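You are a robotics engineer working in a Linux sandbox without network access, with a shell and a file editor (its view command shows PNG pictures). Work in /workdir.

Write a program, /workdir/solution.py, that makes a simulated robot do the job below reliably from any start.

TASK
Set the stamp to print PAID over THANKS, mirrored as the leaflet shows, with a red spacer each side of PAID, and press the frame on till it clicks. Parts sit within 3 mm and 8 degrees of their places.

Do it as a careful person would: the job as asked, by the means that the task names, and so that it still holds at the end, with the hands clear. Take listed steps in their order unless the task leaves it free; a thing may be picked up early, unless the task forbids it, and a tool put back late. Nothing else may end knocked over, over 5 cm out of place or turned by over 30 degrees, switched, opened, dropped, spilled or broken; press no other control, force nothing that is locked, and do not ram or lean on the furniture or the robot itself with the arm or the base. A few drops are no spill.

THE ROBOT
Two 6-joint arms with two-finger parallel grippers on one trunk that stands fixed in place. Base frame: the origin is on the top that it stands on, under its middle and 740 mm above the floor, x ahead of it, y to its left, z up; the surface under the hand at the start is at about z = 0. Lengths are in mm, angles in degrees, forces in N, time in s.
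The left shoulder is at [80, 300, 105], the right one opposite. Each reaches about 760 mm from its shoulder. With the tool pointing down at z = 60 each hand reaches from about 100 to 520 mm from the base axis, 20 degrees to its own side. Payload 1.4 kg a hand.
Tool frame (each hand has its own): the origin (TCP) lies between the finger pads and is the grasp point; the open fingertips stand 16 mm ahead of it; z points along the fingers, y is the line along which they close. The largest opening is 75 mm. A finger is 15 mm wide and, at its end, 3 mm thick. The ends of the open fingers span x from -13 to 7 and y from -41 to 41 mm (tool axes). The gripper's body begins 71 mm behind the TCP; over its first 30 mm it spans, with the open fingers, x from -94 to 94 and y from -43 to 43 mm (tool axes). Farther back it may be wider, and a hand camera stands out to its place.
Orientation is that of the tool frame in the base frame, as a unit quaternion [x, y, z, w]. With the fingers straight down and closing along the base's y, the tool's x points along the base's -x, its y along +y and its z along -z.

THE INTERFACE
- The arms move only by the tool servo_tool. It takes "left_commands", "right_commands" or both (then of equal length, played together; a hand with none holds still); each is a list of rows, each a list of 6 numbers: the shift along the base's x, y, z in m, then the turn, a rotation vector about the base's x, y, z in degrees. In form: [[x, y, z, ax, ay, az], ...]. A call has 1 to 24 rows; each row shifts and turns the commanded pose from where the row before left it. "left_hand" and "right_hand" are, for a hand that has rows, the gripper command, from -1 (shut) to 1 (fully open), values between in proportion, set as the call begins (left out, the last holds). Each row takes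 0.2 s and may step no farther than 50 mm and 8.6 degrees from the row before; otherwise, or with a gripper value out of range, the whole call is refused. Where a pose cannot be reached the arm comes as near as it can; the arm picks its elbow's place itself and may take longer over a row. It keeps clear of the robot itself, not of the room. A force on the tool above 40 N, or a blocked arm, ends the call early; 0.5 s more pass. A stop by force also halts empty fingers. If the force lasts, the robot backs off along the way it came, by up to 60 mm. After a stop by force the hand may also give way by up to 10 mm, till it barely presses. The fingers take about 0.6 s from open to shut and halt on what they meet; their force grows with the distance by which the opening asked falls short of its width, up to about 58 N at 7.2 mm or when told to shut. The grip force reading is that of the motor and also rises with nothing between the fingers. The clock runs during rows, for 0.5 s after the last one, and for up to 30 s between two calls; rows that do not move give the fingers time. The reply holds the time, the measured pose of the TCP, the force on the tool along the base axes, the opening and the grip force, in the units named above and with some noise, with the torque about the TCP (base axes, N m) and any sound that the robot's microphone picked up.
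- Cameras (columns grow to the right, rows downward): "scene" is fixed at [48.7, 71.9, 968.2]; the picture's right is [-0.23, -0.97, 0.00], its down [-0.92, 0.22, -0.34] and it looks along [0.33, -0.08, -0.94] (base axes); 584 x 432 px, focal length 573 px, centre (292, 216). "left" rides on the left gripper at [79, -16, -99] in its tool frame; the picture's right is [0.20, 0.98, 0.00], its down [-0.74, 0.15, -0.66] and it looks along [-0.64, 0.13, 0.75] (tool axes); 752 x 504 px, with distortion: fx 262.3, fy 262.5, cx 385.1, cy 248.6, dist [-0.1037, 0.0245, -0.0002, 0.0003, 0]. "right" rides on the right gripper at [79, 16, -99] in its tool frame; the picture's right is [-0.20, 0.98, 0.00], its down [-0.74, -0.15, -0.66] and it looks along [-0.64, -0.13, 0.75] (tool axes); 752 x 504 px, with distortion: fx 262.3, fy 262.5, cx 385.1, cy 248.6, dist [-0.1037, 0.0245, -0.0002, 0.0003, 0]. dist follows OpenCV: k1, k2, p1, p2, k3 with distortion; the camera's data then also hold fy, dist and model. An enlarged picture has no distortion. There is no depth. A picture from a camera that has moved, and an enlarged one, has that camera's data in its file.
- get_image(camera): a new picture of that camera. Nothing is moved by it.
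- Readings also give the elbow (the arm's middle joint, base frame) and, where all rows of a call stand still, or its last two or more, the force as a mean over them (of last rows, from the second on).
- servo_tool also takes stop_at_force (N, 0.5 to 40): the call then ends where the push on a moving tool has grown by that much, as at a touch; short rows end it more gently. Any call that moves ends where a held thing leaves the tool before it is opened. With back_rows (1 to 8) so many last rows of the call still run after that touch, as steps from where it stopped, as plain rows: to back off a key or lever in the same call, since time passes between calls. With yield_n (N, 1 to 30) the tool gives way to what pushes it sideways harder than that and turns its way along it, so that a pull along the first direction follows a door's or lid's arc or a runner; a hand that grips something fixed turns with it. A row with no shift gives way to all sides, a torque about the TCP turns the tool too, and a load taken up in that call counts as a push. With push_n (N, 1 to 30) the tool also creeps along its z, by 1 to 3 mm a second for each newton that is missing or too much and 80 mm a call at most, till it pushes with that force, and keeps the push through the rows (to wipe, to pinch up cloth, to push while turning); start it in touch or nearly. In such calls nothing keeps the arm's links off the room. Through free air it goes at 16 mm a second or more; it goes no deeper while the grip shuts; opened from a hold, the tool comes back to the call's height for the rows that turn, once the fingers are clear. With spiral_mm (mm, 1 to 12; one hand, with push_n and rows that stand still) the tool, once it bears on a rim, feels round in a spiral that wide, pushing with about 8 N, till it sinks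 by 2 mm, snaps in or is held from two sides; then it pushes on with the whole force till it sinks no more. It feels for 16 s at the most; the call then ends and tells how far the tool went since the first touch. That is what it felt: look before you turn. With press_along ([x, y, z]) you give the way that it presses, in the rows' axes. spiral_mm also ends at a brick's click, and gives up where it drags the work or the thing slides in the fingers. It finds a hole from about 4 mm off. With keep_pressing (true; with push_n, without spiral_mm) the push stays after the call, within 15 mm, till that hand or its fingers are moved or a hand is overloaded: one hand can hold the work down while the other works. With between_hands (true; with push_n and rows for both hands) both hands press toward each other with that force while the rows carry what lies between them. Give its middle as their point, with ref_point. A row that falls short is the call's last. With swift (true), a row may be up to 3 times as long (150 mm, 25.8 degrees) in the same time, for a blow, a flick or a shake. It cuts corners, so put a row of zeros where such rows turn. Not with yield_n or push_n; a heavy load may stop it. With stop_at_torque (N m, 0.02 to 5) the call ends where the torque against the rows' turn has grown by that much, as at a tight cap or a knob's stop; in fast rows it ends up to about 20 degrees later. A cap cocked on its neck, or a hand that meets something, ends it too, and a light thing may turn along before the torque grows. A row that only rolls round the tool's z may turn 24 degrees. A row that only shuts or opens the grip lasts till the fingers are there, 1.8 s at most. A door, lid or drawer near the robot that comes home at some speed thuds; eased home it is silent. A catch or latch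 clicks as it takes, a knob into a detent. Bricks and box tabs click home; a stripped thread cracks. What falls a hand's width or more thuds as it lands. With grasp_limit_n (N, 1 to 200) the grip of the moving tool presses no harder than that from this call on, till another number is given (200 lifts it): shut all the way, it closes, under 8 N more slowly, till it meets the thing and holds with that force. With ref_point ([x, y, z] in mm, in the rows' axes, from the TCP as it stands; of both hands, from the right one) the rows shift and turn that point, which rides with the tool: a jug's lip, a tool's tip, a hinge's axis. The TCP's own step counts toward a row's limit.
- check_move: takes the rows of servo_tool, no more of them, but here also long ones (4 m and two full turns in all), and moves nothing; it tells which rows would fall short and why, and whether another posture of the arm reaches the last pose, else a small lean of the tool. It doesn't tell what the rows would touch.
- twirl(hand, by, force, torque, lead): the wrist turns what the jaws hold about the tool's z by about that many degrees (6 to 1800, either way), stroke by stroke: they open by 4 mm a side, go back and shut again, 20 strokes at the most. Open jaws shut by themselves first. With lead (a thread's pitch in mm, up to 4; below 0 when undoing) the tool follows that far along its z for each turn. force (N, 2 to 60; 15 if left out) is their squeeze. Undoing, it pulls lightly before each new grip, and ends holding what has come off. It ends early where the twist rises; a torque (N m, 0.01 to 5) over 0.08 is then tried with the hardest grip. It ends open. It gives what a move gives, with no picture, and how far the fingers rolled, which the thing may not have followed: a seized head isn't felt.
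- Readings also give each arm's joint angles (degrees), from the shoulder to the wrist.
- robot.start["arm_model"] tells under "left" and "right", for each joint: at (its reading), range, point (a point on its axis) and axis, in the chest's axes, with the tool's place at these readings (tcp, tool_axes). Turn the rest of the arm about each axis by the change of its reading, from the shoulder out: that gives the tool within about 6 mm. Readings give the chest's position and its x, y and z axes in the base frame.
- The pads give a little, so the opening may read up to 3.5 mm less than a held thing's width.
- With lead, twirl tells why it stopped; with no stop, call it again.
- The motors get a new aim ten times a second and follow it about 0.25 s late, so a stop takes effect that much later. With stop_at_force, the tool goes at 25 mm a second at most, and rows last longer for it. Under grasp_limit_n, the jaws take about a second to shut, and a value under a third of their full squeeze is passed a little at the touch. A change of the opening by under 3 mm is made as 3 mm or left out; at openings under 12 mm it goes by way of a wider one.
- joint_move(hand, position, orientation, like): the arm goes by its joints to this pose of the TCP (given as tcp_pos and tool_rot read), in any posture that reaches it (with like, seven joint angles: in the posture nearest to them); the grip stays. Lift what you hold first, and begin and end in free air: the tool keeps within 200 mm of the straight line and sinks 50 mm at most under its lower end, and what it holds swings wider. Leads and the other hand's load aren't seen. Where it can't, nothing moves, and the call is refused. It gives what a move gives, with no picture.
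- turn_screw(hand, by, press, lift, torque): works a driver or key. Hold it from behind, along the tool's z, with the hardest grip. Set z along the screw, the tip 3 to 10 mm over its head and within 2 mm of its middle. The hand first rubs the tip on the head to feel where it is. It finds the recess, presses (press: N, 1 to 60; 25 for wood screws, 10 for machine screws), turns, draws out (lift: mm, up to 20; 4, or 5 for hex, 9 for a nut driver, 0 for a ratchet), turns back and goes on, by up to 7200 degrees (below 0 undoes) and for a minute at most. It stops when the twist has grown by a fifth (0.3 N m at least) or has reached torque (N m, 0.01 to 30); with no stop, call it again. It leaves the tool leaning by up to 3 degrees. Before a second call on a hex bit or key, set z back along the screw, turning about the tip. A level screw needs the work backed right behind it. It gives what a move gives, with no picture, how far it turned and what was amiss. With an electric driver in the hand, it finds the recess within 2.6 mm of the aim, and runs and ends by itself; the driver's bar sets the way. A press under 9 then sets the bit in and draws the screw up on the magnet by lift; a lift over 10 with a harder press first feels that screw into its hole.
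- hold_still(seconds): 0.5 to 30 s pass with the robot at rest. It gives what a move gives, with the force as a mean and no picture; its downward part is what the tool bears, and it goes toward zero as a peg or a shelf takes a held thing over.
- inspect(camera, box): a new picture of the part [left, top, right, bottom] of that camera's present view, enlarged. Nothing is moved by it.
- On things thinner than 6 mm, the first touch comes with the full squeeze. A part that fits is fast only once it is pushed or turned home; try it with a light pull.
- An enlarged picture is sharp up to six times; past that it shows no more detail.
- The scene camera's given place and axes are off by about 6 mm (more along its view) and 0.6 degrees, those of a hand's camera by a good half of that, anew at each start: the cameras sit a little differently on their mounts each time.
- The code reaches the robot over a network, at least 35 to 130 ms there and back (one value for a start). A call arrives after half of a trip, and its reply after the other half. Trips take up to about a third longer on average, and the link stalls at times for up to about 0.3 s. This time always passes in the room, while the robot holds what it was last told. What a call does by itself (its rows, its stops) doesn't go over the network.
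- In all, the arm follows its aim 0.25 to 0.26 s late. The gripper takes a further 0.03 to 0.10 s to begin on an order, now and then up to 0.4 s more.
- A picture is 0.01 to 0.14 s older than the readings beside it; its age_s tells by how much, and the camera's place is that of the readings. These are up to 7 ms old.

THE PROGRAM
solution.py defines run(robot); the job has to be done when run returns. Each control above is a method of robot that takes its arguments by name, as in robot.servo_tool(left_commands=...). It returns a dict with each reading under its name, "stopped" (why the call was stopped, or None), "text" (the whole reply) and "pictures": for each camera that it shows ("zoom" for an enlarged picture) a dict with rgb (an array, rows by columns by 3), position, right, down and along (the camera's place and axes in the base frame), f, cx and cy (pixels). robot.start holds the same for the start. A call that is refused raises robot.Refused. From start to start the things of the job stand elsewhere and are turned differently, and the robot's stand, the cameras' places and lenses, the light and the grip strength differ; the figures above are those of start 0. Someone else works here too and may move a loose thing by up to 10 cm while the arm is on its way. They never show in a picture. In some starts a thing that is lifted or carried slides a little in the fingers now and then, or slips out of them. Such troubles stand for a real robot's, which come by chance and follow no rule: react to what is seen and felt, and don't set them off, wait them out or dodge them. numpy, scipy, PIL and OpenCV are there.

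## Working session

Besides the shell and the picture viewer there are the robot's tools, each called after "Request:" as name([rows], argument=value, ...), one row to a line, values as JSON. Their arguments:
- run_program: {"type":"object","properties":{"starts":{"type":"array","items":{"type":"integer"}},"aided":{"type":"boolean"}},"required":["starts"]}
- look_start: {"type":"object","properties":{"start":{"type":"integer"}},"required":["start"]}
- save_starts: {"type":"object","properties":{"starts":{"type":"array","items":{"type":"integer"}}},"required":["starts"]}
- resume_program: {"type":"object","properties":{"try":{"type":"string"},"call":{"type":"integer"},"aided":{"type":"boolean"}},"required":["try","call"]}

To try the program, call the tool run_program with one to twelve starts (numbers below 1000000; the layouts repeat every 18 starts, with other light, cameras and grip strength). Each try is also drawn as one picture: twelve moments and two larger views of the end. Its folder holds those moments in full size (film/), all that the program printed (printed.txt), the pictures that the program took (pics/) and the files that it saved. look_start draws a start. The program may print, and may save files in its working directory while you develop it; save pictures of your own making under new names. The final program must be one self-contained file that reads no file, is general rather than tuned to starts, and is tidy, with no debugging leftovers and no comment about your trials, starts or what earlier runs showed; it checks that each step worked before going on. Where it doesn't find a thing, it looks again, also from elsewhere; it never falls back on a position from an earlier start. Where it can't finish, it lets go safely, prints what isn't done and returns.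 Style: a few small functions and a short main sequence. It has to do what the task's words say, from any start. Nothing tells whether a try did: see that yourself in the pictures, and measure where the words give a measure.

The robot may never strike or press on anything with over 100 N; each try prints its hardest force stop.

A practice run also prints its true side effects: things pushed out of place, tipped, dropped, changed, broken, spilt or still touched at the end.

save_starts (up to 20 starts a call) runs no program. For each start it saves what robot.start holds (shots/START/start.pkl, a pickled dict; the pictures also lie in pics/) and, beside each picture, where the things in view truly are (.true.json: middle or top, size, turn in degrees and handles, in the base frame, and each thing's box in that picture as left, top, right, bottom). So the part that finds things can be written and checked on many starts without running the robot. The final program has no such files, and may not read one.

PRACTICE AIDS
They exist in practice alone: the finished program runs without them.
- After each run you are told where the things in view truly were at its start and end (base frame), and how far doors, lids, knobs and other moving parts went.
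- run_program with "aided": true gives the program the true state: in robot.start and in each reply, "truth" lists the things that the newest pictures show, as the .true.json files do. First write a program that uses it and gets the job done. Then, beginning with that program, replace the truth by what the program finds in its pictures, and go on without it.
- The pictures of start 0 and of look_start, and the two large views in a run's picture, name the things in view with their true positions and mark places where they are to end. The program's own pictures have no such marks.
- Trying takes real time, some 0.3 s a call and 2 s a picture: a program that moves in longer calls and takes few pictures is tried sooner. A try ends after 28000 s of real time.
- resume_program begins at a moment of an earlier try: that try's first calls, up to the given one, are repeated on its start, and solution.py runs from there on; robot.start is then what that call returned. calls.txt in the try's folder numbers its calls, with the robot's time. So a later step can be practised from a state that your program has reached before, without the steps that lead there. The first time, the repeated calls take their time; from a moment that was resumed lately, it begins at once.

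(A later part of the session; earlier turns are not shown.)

Request:
run_program(starts=[9,7,1,5,3,2], aided=true)

```text
start 9: the program ran to its end; ended at 866 s after 901 calls; force stops 0; side effects: stamp type00 is still touched; picture: runs/017_start9/film.png
truly, at the start (base frame, mm): stamp mount middle [285.0, 198.0, 18.0], turned 58.0 degrees; blank spacer middle [302.0, -17.0, 19.0], turned 77.0 degrees; letter p block middle [452.0, -138.0, 21.0], turned -35.0 degrees; letter a block middle [268.0, -129.0, 21.0], turned -99.0 degrees; letter i block middle [80.0, 30.0, 13.0], turned -42.0 degrees; letter d block middle [138.0, -51.0, 13.0], turned -135.0 degrees; blank spacer middle [269.0, 62.0, 19.0], turned -34.0 degrees; letter t block middle [174.0, 55.0, 21.0], turned -75.0 degrees; letter h block middle [402.0, -171.0, 21.0], turned -53.0 degrees; letter a block middle [355.0, -164.0, 21.0], turned 33.0 degrees; letter n block middle [430.0, 61.0, 21.0], turned -165.0 degrees; letter k block middle [287.0, -169.0, 21.0], turned -14.0 degrees; letter s block middle [33.0, -160.0, 13.0], turned 42.0 degrees; type frame middle [435.0, -50.0, 13.0], turned -90.0 degrees; stamp leaflet middle [570.0, 220.0, 133.0], turned -90.0 degrees; letter l block middle [315.0, -78.0, 21.0], turned 176.0 degrees
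truly, at the end (base frame, mm): stamp mount middle [285.0, 198.0, 18.0], turned 58.0 degrees; blank spacer middle [290.0, 230.0, 62.0], turned -122.0 degrees; letter p block middle [284.0, 225.0, 39.0], turned 58.0 degrees; letter a block middle [275.0, 211.0, 39.0], turned 58.0 degrees; letter i block middle [268.0, 200.0, 39.0], turned -122.0 degrees; letter d block middle [260.0, 188.0, 39.0], turned 58.0 degrees; blank spacer middle [253.0, 176.0, 37.0], turned 58.0 degrees; letter t block middle [174.0, 55.0, 21.0], turned -75.0 degrees; letter h block middle [402.0, -171.0, 21.0], turned -53.0 degrees; letter a block middle [355.0, -164.0, 21.0], turned 33.0 degrees; letter n block middle [430.0, 61.0, 21.0], turned -165.0 degrees; letter k block middle [287.0, -169.0, 21.0], turned -14.0 degrees; letter s block middle [33.0, -160.0, 13.0], turned 42.0 degrees; type frame middle [435.0, -50.0, 13.0], turned -90.0 degrees; letter e block middle [260.0, -22.0, 21.0], turned -91.0 degrees; stamp leaflet middle [570.0, 220.0, 133.0], turned -90.0 degrees
Lost('too many setbacks')
calls 902 cpu 114

start 7: the program ran to its end; ended at 1363 s after 1480 calls; force stops 0; side effects: none; picture: runs/017_start7/film.png
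truly, at the start (base frame, mm): stamp mount middle [267.0, 72.0, 18.0], turned 92.0 degrees; blank spacer middle [418.0, -139.0, 19.0], turned -92.0 degrees; letter p block middle [474.0, -269.0, 21.0], turned 27.0 degrees; letter a block middle [347.0, -297.0, 7.0], turned 175.0 degrees; letter d block middle [202.0, -145.0, 7.0], turned -97.0 degrees; blank spacer middle [433.0, -74.0, 19.0], turned 142.0 degrees; letter t block middle [160.0, -49.0, 13.0], turned 32.0 degrees; letter h block middle [514.0, -228.0, 21.0], turned 167.0 degrees; letter a block middle [471.0, -63.0, 21.0], turned 78.0 degrees; letter n block middle [422.0, -240.0, 21.0], turned -95.0 degrees; letter k block middle [420.0, -298.0, 8.0], turned -170.0 degrees; letter s block middle [273.0, -204.0, 21.0], turned 107.0 degrees; type frame middle [485.0, -150.0, 13.0], turned -90.0 degrees; stamp leaflet middle [544.0, 224.0, 133.0], turned -107.0 degrees; letter l block middle [365.0, -178.0, 21.0], turned 176.0 degrees; type board middle [370.0, -150.0, 4.0], turned -90.0 degrees
truly, at the end (base frame, mm): stamp mount middle [267.0, 72.0, 18.0], turned 92.0 degrees; blank spacer middle [284.0, 38.0, 37.0], turned -88.0 degrees; letter p block middle [283.0, 52.0, 39.0], turned -88.0 degrees; letter a block middle [166.0, 78.0, 13.0], turned 167.0 degrees; letter i block middle [282.0, 80.0, 39.0], turned -88.0 degrees; letter d block middle [281.0, 94.0, 39.0], turned -88.0 degrees; blank spacer middle [280.0, 108.0, 37.0], turned 92.0 degrees; letter t block middle [160.0, -49.0, 13.0], turned 32.0 degrees; letter h block middle [515.0, -227.0, 21.0], turned 167.0 degrees; letter a block middle [282.0, 66.0, 39.0], turned -88.0 degrees; letter n block middle [423.0, -239.0, 21.0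], turned -94.0 degrees; letter k block middle [250.0, 93.0, 39.0], turned -87.0 degrees; letter s block middle [250.0, 107.0, 39.0], turned -87.0 degrees; type frame middle [485.0, -149.0, 13.0], turned -89.0 degrees; letter l block middle [365.0, -178.0, 21.0], turned 176.0 degrees; letter e block middle [310.0, -123.0, 21.0], turned -91.0 degrees
Lost('a part is out of its slot')
calls 1481 cpu 209

start 1: the program ran to its end; ended at 240 s after 196 calls; force stops 0; side effects: none; picture: runs/017_start1/film.png
truly, at the start (base frame, mm): stamp mount middle [294.0, 54.0, 18.0], turned 47.0 degrees; blank spacer middle [322.0, -129.0, 19.0], turned 22.0 degrees; letter p block middle [413.0, -215.0, 21.0], turned 19.0 degrees; letter a block middle [360.0, -175.0, 21.0], turned -105.0 degrees; letter i block middle [241.0, -120.0, 21.0], turned -38.0 degrees; letter d block middle [283.0, -210.0, 21.0], turned 134.0 degrees; blank spacer middle [488.0, -97.0, 19.0], turned -72.0 degrees; letter t block middle [281.0, -353.0, 7.0], turned 172.0 degrees; letter h block middle [378.0, -321.0, 21.0], turned -179.0 degrees; letter a block middle [425.0, -326.0, 21.0], turned -176.0 degrees; letter n block middle [347.0, -52.0, 7.0], turned 64.0 degrees; letter k block middle [455.0, -121.0, 21.0], turned -56.0 degrees; letter s block middle [134.0, -217.0, 13.0], turned -6.0 degrees; type frame middle [498.0, -290.0, 13.0], turned 120.0 degrees; letter l block middle [360.0, -231.0, 21.0], turned 177.0 degrees; type board middle [365.0, -203.0, 4.0], turned -89.0 degrees
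truly, at the end (base frame, mm): stamp mount middle [294.0, 54.0, 18.0], turned 47.0 degrees; blank spacer middle [322.0, -129.0, 19.0], turned 22.0 degrees; letter p block middle [413.0, -215.0, 21.0], turned 19.0 degrees; letter a block middle [360.0, -175.0, 21.0], turned -105.0 degrees; letter i block middle [241.0, -120.0, 21.0], turned -38.0 degrees; letter d block middle [283.0, -210.0, 21.0], turned 134.0 degrees; blank spacer middle [488.0, -97.0, 19.0], turned -72.0 degrees; letter t block middle [281.0, -353.0, 7.0], turned 172.0 degrees; letter h block middle [378.0, -321.0, 21.0], turned -179.0 degrees; letter a block middle [425.0, -326.0, 21.0], turned -176.0 degrees; letter n block middle [347.0, -52.0, 7.0], turned 64.0 degrees; letter k block middle [455.0, -121.0, 21.0], turned -56.0 degrees; letter s block middle [134.0, -217.0, 13.0], turned -6.0 degrees; type frame middle [498.0, -290.0, 13.0], turned 120.0 degrees; letter e block middle [304.0, -177.0, 21.0], turned -90.0 degrees; type board middle [365.0, -203.0, 4.0], turned -89.0 degrees
Lost('too many setbacks')
calls 197 cpu 48

start 5: the program ran to its end; ended at 968 s after 1213 calls; force stops 0; side effects: none; picture: runs/017_start5/film.png
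truly, at the start (base frame, mm): stamp mount middle [199.0, 235.0, 18.0], turned -32.0 degrees; blank spacer middle [380.0, -137.0, 11.0], turned 153.0 degrees; letter p block middle [162.0, -77.0, 21.0], turned 118.0 degrees; letter a block middle [197.0, -197.0, 8.0], turned -8.0 degrees; letter d block middle [73.0, -58.0, 21.0], turned -21.0 degrees; blank spacer middle [209.0, 69.0, 19.0], turned -177.0 degrees; letter t block middle [87.0, 51.0, 21.0], turned 56.0 degrees; letter h block middle [309.0, -164.0, 21.0], turned 159.0 degrees; letter a block middle [168.0, 68.0, 21.0], turned -175.0 degrees; letter n block middle [266.0, 98.0, 8.0], turned 0.0 degrees; letter k block middle [340.0, -95.0, 21.0], turned 35.0 degrees; letter s block middle [85.0, 16.0, 21.0], turned -13.0 degrees; type frame middle [327.0, -14.0, 13.0], turned 92.0 degrees; stamp leaflet middle [482.0, 212.0, 133.0], turned -90.0 degrees; letter l block middle [215.0, -78.0, 21.0], turned 176.0 degrees; type board middle [220.0, -50.0, 4.0], turned -90.0 degrees
truly, at the end (base frame, mm): stamp mount middle [202.0, 242.0, 18.0], turned -38.0 degrees; blank spacer middle [238.0, 233.0, 37.0], turned -38.0 degrees; letter p block middle [227.0, 242.0, 39.0], turned -38.0 degrees; letter a block middle [226.0, 2.0, 21.0], turned 150.0 degrees; letter i block middle [206.0, 260.0, 40.0], turned -38.0 degrees; letter d block middle [194.0, 269.0, 40.0], turned -38.0 degrees; blank spacer middle [183.0, 276.0, 37.0], turned -38.0 degrees; letter t block middle [87.0, 53.0, 21.0], turned 55.0 degrees; letter h block middle [307.0, -164.0, 21.0], turned 159.0 degrees; letter a block middle [216.0, 251.0, 39.0], turned -38.0 degrees; letter n block middle [252.0, 331.0, 13.0], turned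 160.0 degrees; letter k block middle [180.0, 241.0, 40.0], turned -38.0 degrees; letter s block middle [164.0, 252.0, 39.0], turned 144.0 degrees; type frame middle [327.0, -14.0, 13.0], turned 92.0 degrees; stamp leaflet middle [482.0, 212.0, 133.0], turned -90.0 degrees; letter l block middle [214.0, -78.0, 21.0], turned 175.0 degrees
Lost('no K is in sight')
calls 1214 cpu 176

start 3: the program ran to its end; ended at 192 s after 190 calls; force stops 0; side effects: none; picture: runs/017_start3/film.png
truly, at the start (base frame, mm): stamp mount middle [329.0, 18.0, 18.0], turned 166.0 degrees; blank spacer middle [508.0, -320.0, 19.0], turned 174.0 degrees; letter p block middle [349.0, -190.0, 21.0], turned 70.0 degrees; letter a block middle [430.0, -255.0, 21.0], turned 35.0 degrees; letter i block middle [289.0, -344.0, 13.0], turned -69.0 degrees; letter d block middle [130.0, -335.0, 13.0], turned 53.0 degrees; blank spacer middle [406.0, -52.0, 7.0], turned -85.0 degrees; letter t block middle [76.0, -134.0, 13.0], turned 82.0 degrees; letter h block middle [350.0, -323.0, 21.0], turned 115.0 degrees; letter a block middle [499.0, -102.0, 21.0], turned 22.0 degrees; letter n block middle [452.0, -299.0, 21.0], turned -28.0 degrees; letter k block middle [399.0, -219.0, 21.0], turned -176.0 degrees; letter s block middle [174.0, -88.0, 13.0], turned 60.0 degrees; type frame middle [485.0, -200.0, 13.0], turned -90.0 degrees; letter l block middle [365.0, -228.0, 21.0], turned 176.0 degrees; type board middle [370.0, -200.0, 4.0], turned -90.0 degrees
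truly, at the end (base frame, mm): stamp mount middle [329.0, 18.0, 18.0], turned 166.0 degrees; blank spacer middle [299.0, 42.0, 37.0], turned 166.0 degrees; letter p block middle [349.0, -190.0, 21.0], turned 70.0 degrees; letter a block middle [430.0, -255.0, 21.0], turned 35.0 degrees; letter i block middle [289.0, -344.0, 13.0], turned -69.0 degrees; letter d block middle [130.0, -335.0, 13.0], turned 53.0 degrees; blank spacer middle [406.0, -52.0, 7.0], turned -85.0 degrees; letter t block middle [76.0, -134.0, 13.0], turned 82.0 degrees; letter h block middle [350.0, -323.0, 21.0], turned 115.0 degrees; letter a block middle [499.0, -102.0, 21.0], turned 22.0 degrees; letter n block middle [452.0, -299.0, 21.0], turned -28.0 degrees; letter k block middle [399.0, -219.0, 21.0], turned -176.0 degrees; letter s block middle [174.0, -88.0, 13.0], turned 60.0 degrees; type frame middle [485.0, -200.0, 13.0], turned -90.0 degrees; letter l block middle [365.0, -228.0, 21.0], turned 176.0 degrees; letter e block middle [310.0, -172.0, 21.0], turned -91.0 degrees
Lost('too many setbacks')
calls 191 cpu 40

start 2: the program ran to its end; ended at 1660 s after 1821 calls; force stops 1, the hardest at 44 N; side effects: stamp type10 is still touched; picture: runs/017_start2/film.png
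truly, at the start (base frame, mm): stamp mount middle [293.0, 79.0, 18.0], turned 55.0 degrees; blank spacer middle [419.0, -58.0, 19.0], turned -141.0 degrees; letter p block middle [426.0, -201.0, 21.0], turned 59.0 degrees; letter a block middle [416.0, -141.0, 21.0], turned -171.0 degrees; letter i block middle [165.0, -36.0, 13.0], turned 45.0 degrees; letter d block middle [153.0, -272.0, 13.0], turned -146.0 degrees; blank spacer middle [346.0, -295.0, 7.0], turned -110.0 degrees; letter t block middle [302.0, -198.0, 21.0], turned -62.0 degrees; letter h block middle [364.0, -220.0, 21.0], turned -12.0 degrees; letter a block middle [198.0, -27.0, 7.0], turned 171.0 degrees; letter n block middle [547.0, -270.0, 8.0], turned -93.0 degrees; letter k block middle [310.0, -234.0, 21.0], turned -83.0 degrees; type frame middle [506.0, -166.0, 13.0], turned 175.0 degrees; letter l block middle [365.0, -178.0, 21.0], turned 176.0 degrees; type board middle [370.0, -150.0, 4.0], turned -90.0 degrees; letter e block middle [310.0, -122.0, 21.0], turned -91.0 degrees
truly, at the end (base frame, mm): stamp mount middle [294.0, 79.0, 18.0], turned 55.0 degrees; blank spacer middle [327.0, 99.0, 37.0], turned -125.0 degrees; letter p block middle [295.0, 53.0, 39.0], turned -125.0 degrees; letter a block middle [303.0, 65.0, 39.0], turned -125.0 degrees; letter i block middle [311.0, 76.0, 39.0], turned 55.0 degrees; letter d block middle [319.0, 87.0, 39.0], turned -125.0 degrees; blank spacer middle [286.0, 42.0, 37.0], turned 55.0 degrees; letter t block middle [256.0, 72.0, 64.0], turned -125.0 degrees; letter h block middle [265.0, 65.0, 39.0], turned 55.0 degrees; letter a block middle [273.0, 77.0, 39.0], turned -126.0 degrees; letter n block middle [286.0, 94.0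, 39.0], turned -125.0 degrees; letter k block middle [294.0, 105.0, 39.0], turned -125.0 degrees; letter s block middle [302.0, 117.0, 39.0], turned 55.0 degrees; type frame middle [506.0, -166.0, 13.0], turned 175.0 degrees; letter e block middle [310.0, -122.0, 21.0], turned -91.0 degrees; letter l block middle [365.0, -178.0, 21.0], turned 175.0 degrees
Lost('too many setbacks')
calls 1822 cpu 208
```

```bash
cd /workdir; ls; ls runs | tail -20; wc -l src/*.py
```

```text
build.py
exp
mont.py
pics
runs
shots
solution.py
src
start0
007_start9
008_start2
009_start5
010_start4
011_start9
012_start9
013_start9
014_start9
015_start7
015_start9
016_start1
016_start5
016_start7
016_start9
017_start1
017_start2
017_start3
017_start5
017_start7
017_start9
  101 src/a_geo.py
  111 src/b_shapes.py
  190 src/c_vision.py
  212 src/d_arm.py
  150 src/e_ground.py
  106 src/f_plan.py
  145 src/g_act.py
  134 src/h_stamp.py
   71 src/z_main.py
 1220 total
```

```bash
cd /workdir; cat src/a_geo.py src/b_shapes.py src/c_vision.py
```

```text
from contextlib import suppress
from functools import lru_cache
from itertools import product

import cv2
import numpy as np
from numpy.linalg import inv, norm
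from scipy.spatial.transform import Rotation


class Setback(Exception):
    """A step did not work."""


class OutOfReach(Setback):
    """This arm cannot do the step."""


class Slip(Setback):
    """The held thing has left the fingers."""


class Lost(Exception):
    """The job cannot be finished."""


# ---------------------------------------------------------------- geometry (mm, degrees)


def rot(x=0.0, y=0.0, z=0.0):
    """The rotation with this rotation vector."""
    return cv2.Rodrigues(np.radians([x, y, z], dtype=float))[0]


def rotvec(R):
    return Rotation.from_matrix(R[:3, :3]).as_rotvec(degrees=True)


def pose(p=(0, 0, 0), R=np.eye(3)):
    T = np.eye(4)
    T[:3, :3], T[:3, 3] = R, p
    return T


def turn(x=0.0, y=0.0, z=0.0):
    return pose(R=rot(x, y, z))


def raised(T, height):
    return pose((0, 0, height)) @ T


def apply(T, points):
    return np.asarray(points, float) @ T[:3, :3].T + T[:3, 3]


def nudge(T, d):
    return T @ pose(d[:3], rot(*d[3:]))


def offset(A, B):
    """Shift and turn from pose A to pose B, in A's axes."""
    M = inv(A) @ B
    return np.r_[M[:3, 3], rotvec(M)]


def unit(v):
    return v / (norm(v, axis=-1, keepdims=True) + 1e-9)


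def apart(a, b):
    return norm(a[:2] - b[:2])


def heading(v):
    return np.degrees(np.arctan2(v[1], v[0]))


def aligning(a, b):
    """The least rotation that takes direction a to direction b."""
    axis = np.cross(a, b)
    return rot(*unit(axis) * np.degrees(np.arctan2(norm(axis), np.dot(a, b))))


def box(x, y, z):
    """A box from its ranges, as rows of least and greatest corner."""
    return np.sort(np.array([x, y, z], float).T, axis=0)


def lattice_points(corners, pitch):
    """Points on a box's faces, at most this far apart."""
    points = np.array(list(product(*(np.linspace(a, b, int((b - a) / pitch) + 2) for a, b in corners.T))))
    return points[(points[:, None] == corners).any((1, 2))]


def hidden(points, eye, boxes):
    """Which points one of the boxes hides from the eye."""
    ray = (eye - points + 1e-9)[:, None]
    a, b = ((boxes[:, 0] + .1) - points[:, None]) / ray, ((boxes[:, 1] - .1) - points[:, None]) / ray
    return (np.maximum(np.minimum(a, b).max(2), 0) < np.minimum(np.maximum(a, b).min(2), 1)).any(1)


# ---------------------------------------------------------------- the parts

SPACER, UNREAD, MOUNT, FRAME = "spacer", "unread block", "mount", "frame"
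BEND = [(np.sin(a), np.cos(a)) for a in np.radians(np.arange(0, 181, 30))]
S_HALF = [(0, 0), (1.5, .35), (2.8, 1.2), (3.35, 2.5), (2.9, 3.8), (1.6, 4.7), (0, 5), (-1.8, 4.6), (-3.1, 3.4)]
GLYPHS = {  # middle lines of the 2 mm strokes, mirrored, as seen on an upright block
    "P": [[(3.2, -5), (3.2, 5)] + [(-.5 - 3 * s, 2.15 + 2.85 * c) for s, c in BEND] + [(3.2, -.7)]],
    "A": [[(-4, -5), (0, 5), (4, -5)], [(-2.7, -1.8), (2.7, -1.8)]],
    "I": [[(0, -5), (0, 5)]],
    "D": [[(3.6, -5), (3.6, 5)] + [(.8 - 4.45 * s, 5 * c) for s, c in BEND] + [(3.6, -5)]],
    "T": [[(-4, 5), (4, 5)], [(0, -5), (0, 5)]],
    "H": [[(-3.5, -5), (-3.5, 5)], [(3.5, -5), (3.5, 5)], [(-3.5, 0), (3.5, 0)]],
    "N": [[(-3.4, 5), (-3.4, -5), (3.4, 5), (3.4, -5)]],
    "K": [[(3.2, -5), (3.2, 5)], [(-3.3, 5), (3.2, -1.2)], [(-3.8, -5), (.9, .9)]],
    "S": [S_HALF, [(-x, -y) for x, y in S_HALF]],
    "L": [[(3.1, 5), (3.1, -5), (-3.3, -5)]],
    "E": [[(-3.2, 5), (3.4, 5), (3.4, -5), (-3.2, -5)], [(-2.3, 0), (3.4, 0)]],
}
X, Y, Z = np.eye(3)


def strokes(letter):
    return np.array([pair for line in GLYPHS.get(letter, []) for pair in zip(line, line[1:])], float)


def stroke_distance(points, letter):
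    a, b = strokes(letter).transpose(1, 0, 2)
    d = points[..., None, :2] - a
    t = np.clip((d * (b - a)).sum(-1) / ((b - a) ** 2).sum(-1), 0, 1)
    return norm(d - t[..., None] * (b - a), axis=-1).min(-1)


def along(a, b, step):
    """The middles of equal parts of a line, and one part as a vector."""
    n = max(1, round(norm(b - a) / step))
    return [(a + (b - a) * (i + .5) / n, (b - a) / n) for i in range(n)]


def box_edges(corners, step, bevel):
    """Edge samples of a box with bevelled ends: place, run, two lines, three face normals."""
    axes = np.eye(3)
    for i, j, k in ((0, 1, 2), (1, 2, 0), (2, 0, 1)):
        for a, b in ((0, 0), (0, 1), (1, 0), (1, 1)):
            base = axes[j] * corners[a, j] + axes[k] * corners[b, k]
            one, other, cut = axes[j] * (2 * a - 1), axes[k] * (2 * b - 1), bevel * (i < 2)
            for p, run in along(base + axes[i] * (corners[0, i] + 1), base + axes[i] * (corners[1, i] - 1), step):
                yield p, run, p - cut * other, p - cut * one, one, one + other, other


def glyph_edges(letter, step):
    """Edge samples, as in box_edges, of the raised letter."""
    for a, b in strokes(letter):
        for p, run in along(np.r_[a, 14], np.r_[b, 14], step):
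            for side in (np.cross(unit(run), Z), np.cross(Z, unit(run))):
                if stroke_distance(p + 1.6 * side, letter) > 1.4:
                    yield p + side - Z, run, p + side, p + side - 2 * Z, Z, side, 0 * Z


class Shape:
    """The edges of a part made of boxes."""

    def __init__(self, boxes, step, bevel=1.0, letter=None):
        self.boxes = np.array(boxes)
        self.rows = np.array([e for b in boxes for e in box_edges(b, step, bevel)] + list(glyph_edges(letter, step)))
        self.radius = norm(self.boxes, axis=2).max()
        self.size = np.ptp(self.boxes, (0, 1))
        self.points = lattice_points(np.array([self.boxes.min((0, 1)), self.boxes.max((0, 1))]), 9)

    def edges(self, eye):
        """What the eye sees: places, runs, the two lines of each edge and how plain each line is."""
        rows = self.rows[~hidden(self.rows[:, 0], eye, self.boxes)]
        front = (((eye - rows[:, :1]) * rows[:, 4:]).sum(2) > 0).astype(int)
        weight = np.array([0, 1, .35])[front[:, :2] + front[:, 1:]]
        seen = weight.any(1)
        return rows[seen, 0], rows[seen, 1], rows[seen, 2:4], weight[seen]


def bars(length, rail, bar, z):
    """The two end bars, two rails and middle bar that both the mount and the frame have."""
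    return [box((-length, length), (-bar, bar), z)] + [
        b for s in (-1, 1) for b in (box((s * length, s * 54), (-29, 29), z),
                                     box((-length, length), (s * rail, s * 29), z))]


SHAPES = {name: Shape([box((-7, 7), (-8, 8), (-12, 12))], 1.6, letter=name) for name in [*GLYPHS, UNREAD]}
SHAPES[SPACER] = Shape([box((-7, 7), (-8, 8), (-10.5, 10.5))], 1.6)
SHAPES[MOUNT] = Shape(bars(42.9, 23.75, 7.25, (-9, 0)) + [box((-54, 54), (-29, 29), (-35, -9))], 4, .85)
SHAPES[FRAME] = Shape(bars(43.2, 24.05, 6.95, (-4.4, 4.4)), 4, .95)
GRID = np.stack(np.meshgrid(np.arange(-9, 9.1, .5), np.arange(-9, 9.1, .5), [13]), -1)[:, :, 0]
TEMPLATES = {name: np.clip(1.7 - stroke_distance(GRID[5:-5, 6:-6], name), 0, 1).astype("f4") for name in GLYPHS}


class Thing:
    """A part and its pose."""

    def __init__(self, name, T):
        self.name, self.T = name, T

    shape = property(lambda self: SHAPES[self.name or UNREAD])
    place = property(lambda self: self.T[:3, 3])
    points = property(lambda self: apply(self.T, self.shape.points))
    foot = property(lambda self: self.points[:, 2].min())
    upright = property(lambda self: self.T[2, 2] > .9)
    width = property(lambda self: self.shape.size[abs(self.T[1, :3]).argmax()])  # along y, the line of a grip

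    def likenesses(self):
        """The poses in which it looks the same."""
        flips = [turn(), turn(x=180)] if self.name == SPACER else [turn()]
        turns = [turn(), turn(z=180)] if self.name in (*"HINS", SPACER, FRAME, MOUNT, UNREAD) else [turn()]
        return [self.T @ flip @ half for flip in flips for half in turns]

# ---------------------------------------------------------------- seeing


def camera_pose(picture):
    return pose(picture["position"], rot(*rotvec(np.array([picture["right"], picture["down"], picture["along"]]).T)))


class View:
    """A hand camera's picture, with the camera's place."""

    def __init__(self, picture, T, screens=()):
        self.T, self.eye, self.to_camera = T, T[:3, 3], inv(T)
        self.picture, self.screens = picture, list(screens)  # screens: (pose, boxes) of what stands in the way
        self.f = np.array([picture["f"], picture.get("fy", picture["f"])])
        self.centre = np.array([picture["cx"], picture["cy"]]) - .5
        self.k1, self.k2 = picture.get("dist", (0, 0))[:2]
        self.size = np.array(picture["rgb"].shape[1::-1])
        r, g, b = cv2.split(np.log(cv2.GaussianBlur(picture["rgb"].astype("f4"), (0, 0), .8) + 12))
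        self.image = cv2.merge([g, 3 * ((r + b) / 2 - g), r - b])  # brightness, lack of green, warmth

    def pixels(self, points):
        q = apply(self.to_camera, points)
        x = q[..., :2] / np.maximum(q[..., 2:], 1)
        r = np.minimum((x * x).sum(-1, keepdims=True), 5)
        return self.centre + self.f * x * (1 + self.k1 * r + self.k2 * r * r)

    def rays(self, uv):
        x = seen = (uv - self.centre) / self.f
        for _ in range(8):
            r = (x * x).sum(-1, keepdims=True)
            x = seen / (1 + self.k1 * r + self.k2 * r * r)
        return unit(x @ self.T[:3, :2].T + self.T[:3, 2])

    def scale(self, point):
        """Pixels a millimetre at this point."""
        return norm(self.pixels(point + self.T[:3, 0]) - self.pixels(point))

    def sample(self, uv, image=None):
        image = self.image if image is None else image
        values = cv2.remap(image, uv.reshape(len(uv), -1, 2).astype("f4"), None, cv2.INTER_LINEAR,
                           borderMode=cv2.BORDER_REPLICATE)
        return values.reshape(uv.shape[:-1] + image.shape[2:])

    def shows(self, points):
        uv = self.pixels(points)
        seen = ((uv > 3) & (uv < self.size - 4)).all(-1)
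        for T, boxes in self.screens:
            seen &= ~hidden(apply(inv(T), points), apply(inv(T), self.eye), boxes)
        return seen


def edge_peaks(view, lines, weight, run, normal, spread):
    """Offsets along the normals at which the picture has an edge, with their strengths."""
    steps, half = np.linspace(-3 * spread - 1, 3 * spread + 1, 33), max(1, spread / 3)
    across = (steps[:, None] + [-half, half])[:, :, None, None] * normal[:, None, None, None, None]
    lengthwise = np.linspace(-.5, .5, 7)[:, None] * run[:, None, None, None, None]
    colour = view.sample(view.pixels(lines)[:, :, None, None, None] + across + lengthwise).mean(4)
    contrast = np.sqrt(norm(colour[:, :, :, 1] - colour[:, :, :, 0], axis=3) + .02) - .2
    g = np.maximum((contrast * weight[..., None]).sum(1), 0)
    left, mid, right = g[:, :-2], g[:, 1:-1], g[:, 2:]
    between = np.clip((right - left) / (2 * (2 * mid - left - right) + 1e-9), -.5, .5) * (steps[1] - steps[0])
    return steps[1:-1] + between, (mid / (g.max(1, keepdims=True) + .05)) ** 2 * ((mid > left) & (mid >= right))


def fit(view, shape, T, spreads=None, slack=(10, 10, 10, 4, 4, 4)):
    """Pull a pose onto the picture's edges. Gives the pose and the share of edges that were found."""
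    start, prior, share = T, np.diag(1 / np.square(slack)), 0
    for spread in spreads or (1.5, 1, .6, .4, .25, .15)[0 if shape.radius > 30 else 2:]:
        spread = max(spread * view.scale(T[:3, 3]), .6)
        points, runs, lines, weight = shape.edges(apply(inv(T), view.eye))
        seen = view.shows(apply(T, points))
        if seen.mean() < .25:
            return T, 0
        points, runs, lines, weight = points[seen], runs[seen], lines[seen], weight[seen]
        uv = view.pixels(apply(T, points))
        run = view.pixels(apply(T, points + runs)) - uv
        normal = unit(run[:, ::-1] * [-1, 1])
        J = np.stack([((view.pixels(apply(nudge(T, e / 100), points)) - uv) * normal).sum(1) * 100
                      for e in np.eye(6)], 1)
        places, strength = edge_peaks(view, apply(T, lines), weight, run, normal, spread)
        worth = weight.max(1) * norm(run, axis=1) / norm(run, axis=1).mean()
        step = np.zeros(6)
        for _ in range(5):
            w = strength * np.exp(-.5 * ((places - (J @ step)[:, None]) / spread) ** 2)
            aim, found = (w * places).sum(1) / (w.sum(1) + 1e-9), w.sum(1) / (w.sum(1) + .15)
            k = found * worth / (2 * spread ** 2)
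            step = np.linalg.solve(J.T @ (J * k[:, None]) + prior, J.T @ (k * aim) + prior @ offset(T, start))
        T, share = nudge(T, step), np.average(found, weights=worth) / .85
    return T, share


def search(view, shape, poses, reach, cell):
    """Slide each pose across the picture to where its edges agree best. The best come first."""
    centre = poses[0][:3, 3]
    pitch, mid = view.scale(centre) * cell, view.pixels(centre)
    r = int(reach / cell)
    n = int(1.4 * shape.radius / cell) + r
    ticks = np.arange(-n, n + 1) * pitch
    crop = view.sample(mid + np.stack(np.meshgrid(ticks, ticks), -1), cv2.GaussianBlur(view.image, (0, 0), pitch / 2))
    gx, gy = cv2.Sobel(crop, -1, 1, 0) / 4, cv2.Sobel(crop, -1, 0, 1) / 4
    layers = []
    for a in np.arange(12) * np.pi / 12:
        c, s = float(np.cos(a)), float(np.sin(a))
        edge = np.maximum(norm(gx * c + gy * s, axis=2) - norm(gy * c - gx * s, axis=2), 0)
        layers.append(cv2.GaussianBlur(edge / (edge + .1), (0, 0), .8))
    windows = np.lib.stride_tricks.sliding_window_view(np.array(layers), (2 * r + 1, 2 * r + 1), (1, 2))
    results = []
    for T in poses:
        _, runs, lines, weight = shape.edges(apply(inv(T), view.eye))
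        points = lines[np.arange(len(lines)), weight.argmax(1)]
        uv = view.pixels(apply(T, points))
        run = view.pixels(apply(T, points + runs)) - uv
        layer = np.rint(np.arctan2(run[:, 0], -run[:, 1]) * 12 / np.pi).astype(int) % 12
        u, v = np.clip(np.rint((uv - mid) / pitch).astype(int) + n - r, 0, 2 * (n - r)).T
        worth = (weight.max(1) * norm(run, axis=1)).astype("f4")
        scores = np.tensordot(worth / worth.sum(), windows[layer, v, u], 1)
        row, column = np.unravel_index(scores.argmax(), scores.shape)
        results.append((scores.max(), pose(view.T[:3, :2] @ [column - r, row - r] * cell) @ T))
    return [T for _, T in sorted(results, key=lambda result: -result[0])]


def ink_map(view, point):
    """How much darker than their surroundings strokes of a letter's width are."""
    width = int(3.2 * view.scale(point)) * 2 + 1
    return cv2.morphologyEx(view.image[..., 0], cv2.MORPH_BLACKHAT, np.ones((width, width), "u1"))


def read_letter(view, ink, T):
    """The letter on the block's +z end: agreement, name and the pose in which it is upright."""
    results = []
    for quarter in range(4):
        turned = T @ turn(z=90 * quarter)
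        face = view.sample(view.pixels(apply(turned, GRID)), ink)
        for name, template in TEMPLATES.items():
            _, score, _, (u, v) = cv2.minMaxLoc(cv2.matchTemplate(face, template, cv2.TM_CCOEFF_NORMED))
            results.append((score * min(1, face.std() / .12), name, turned @ pose(((u - 6) / 2, (v - 5) / 2, 0))))
    return max(results, key=lambda result: result[0])


def name_block(view, ink, T):
    """Work out what a box-shaped fit is. Gives a score, the name and the pose."""
    T = T if (view.eye - T[:3, 3]) @ T[:3, 2] > 0 else T @ turn(x=180)
    eye = unit(apply(inv(T), view.eye))
    agreement, name, upright = read_letter(view, ink, T)
    results = []
    if agreement > .55 and eye[2] > .3:
        upright, share = fit(view, SHAPES[name], upright)
        results.append((share + read_letter(view, ink, upright)[0] - .8, name, upright))
    T, share = fit(view, SHAPES[UNREAD], T, (.25, .15))
    end = GRID[10:-10, 10:-10]
    sides = [(end * [1, 2, 0] + [0, 0, 7 * np.sign(eye[0])])[..., [2, 0, 1]],
             (end * [1, 2, 0] + [0, 0, 8 * np.sign(eye[1])])[..., [0, 2, 1]]]
    on_end, on_side = (np.percentile(view.sample(view.pixels(apply(T, p)), ink), 85)
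                       for p in (end, sides[int(abs(eye[1]) > abs(eye[0]))]))
    doubt = .05 + .3 * (on_side > .25) + .15 * (abs(T[2, 2]) > .5)
    return results + [(share - doubt, UNREAD, T if on_end > .3 else T @ turn(x=180))]


def resting_poses(view, point, rests, yaws, scales=(1, .94, 1.06)):
    return [pose(view.eye + (point - view.eye) * s, rot(z=yaw) @ rest) for s in scales for rest in rests for yaw in yaws]


def identify(view, kind, point):
    """The name and pose of the thing near this point; no name if nothing fits."""
    shape, ink, results = SHAPES[kind], ink_map(view, point), []
    large = kind in (MOUNT, FRAME)
    for rests in ([np.eye(3)], [rot(x=90), rot(y=90)])[:2 - large]:
        poses = resting_poses(view, point, rests, range(0, 180, 5 if large else 10))
        for T in search(view, shape, poses, *((24, 1.5) if large else (9, .7)))[:4]:
            T, share = fit(view, shape, T)
            results += name_block(view, ink, T) if kind == UNREAD else [(share, kind, T)]
    score, name, T = max(results, key=lambda result: result[0])
    if score < (.48 if large else .7) or abs(T[2, :3]).max() < .98 or abs(T[2, 3] - point[2]) > 25:
        return None, pose(point)
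    return name, T @ turn(x=180) if name == SPACER and T[2, 2] < -.5 else T


def follow(view, thing, reach, slack=(10, 10, 10, 2, 2, 4)):
    """Find a thing again within this reach of where it was. Tells whether that worked."""
    large = thing.shape.radius > 30
    poses = [pose((thing.place - view.eye) * s) @ thing.T for s in ((0, -.07, .07) if reach > 10 else (0,))]
    fits = [fit(view, thing.shape, T, slack=slack) for T in search(view, thing.shape, poses, reach, 1 if large else .7)]
    T, share = max(fits, key=lambda result: result[1])
    if reach > 10:
        T, share = fit(view, thing.shape, T, slack=slack)
    found = share > (.45 if large else .66)
    if found:
        thing.T = T
    return found
```

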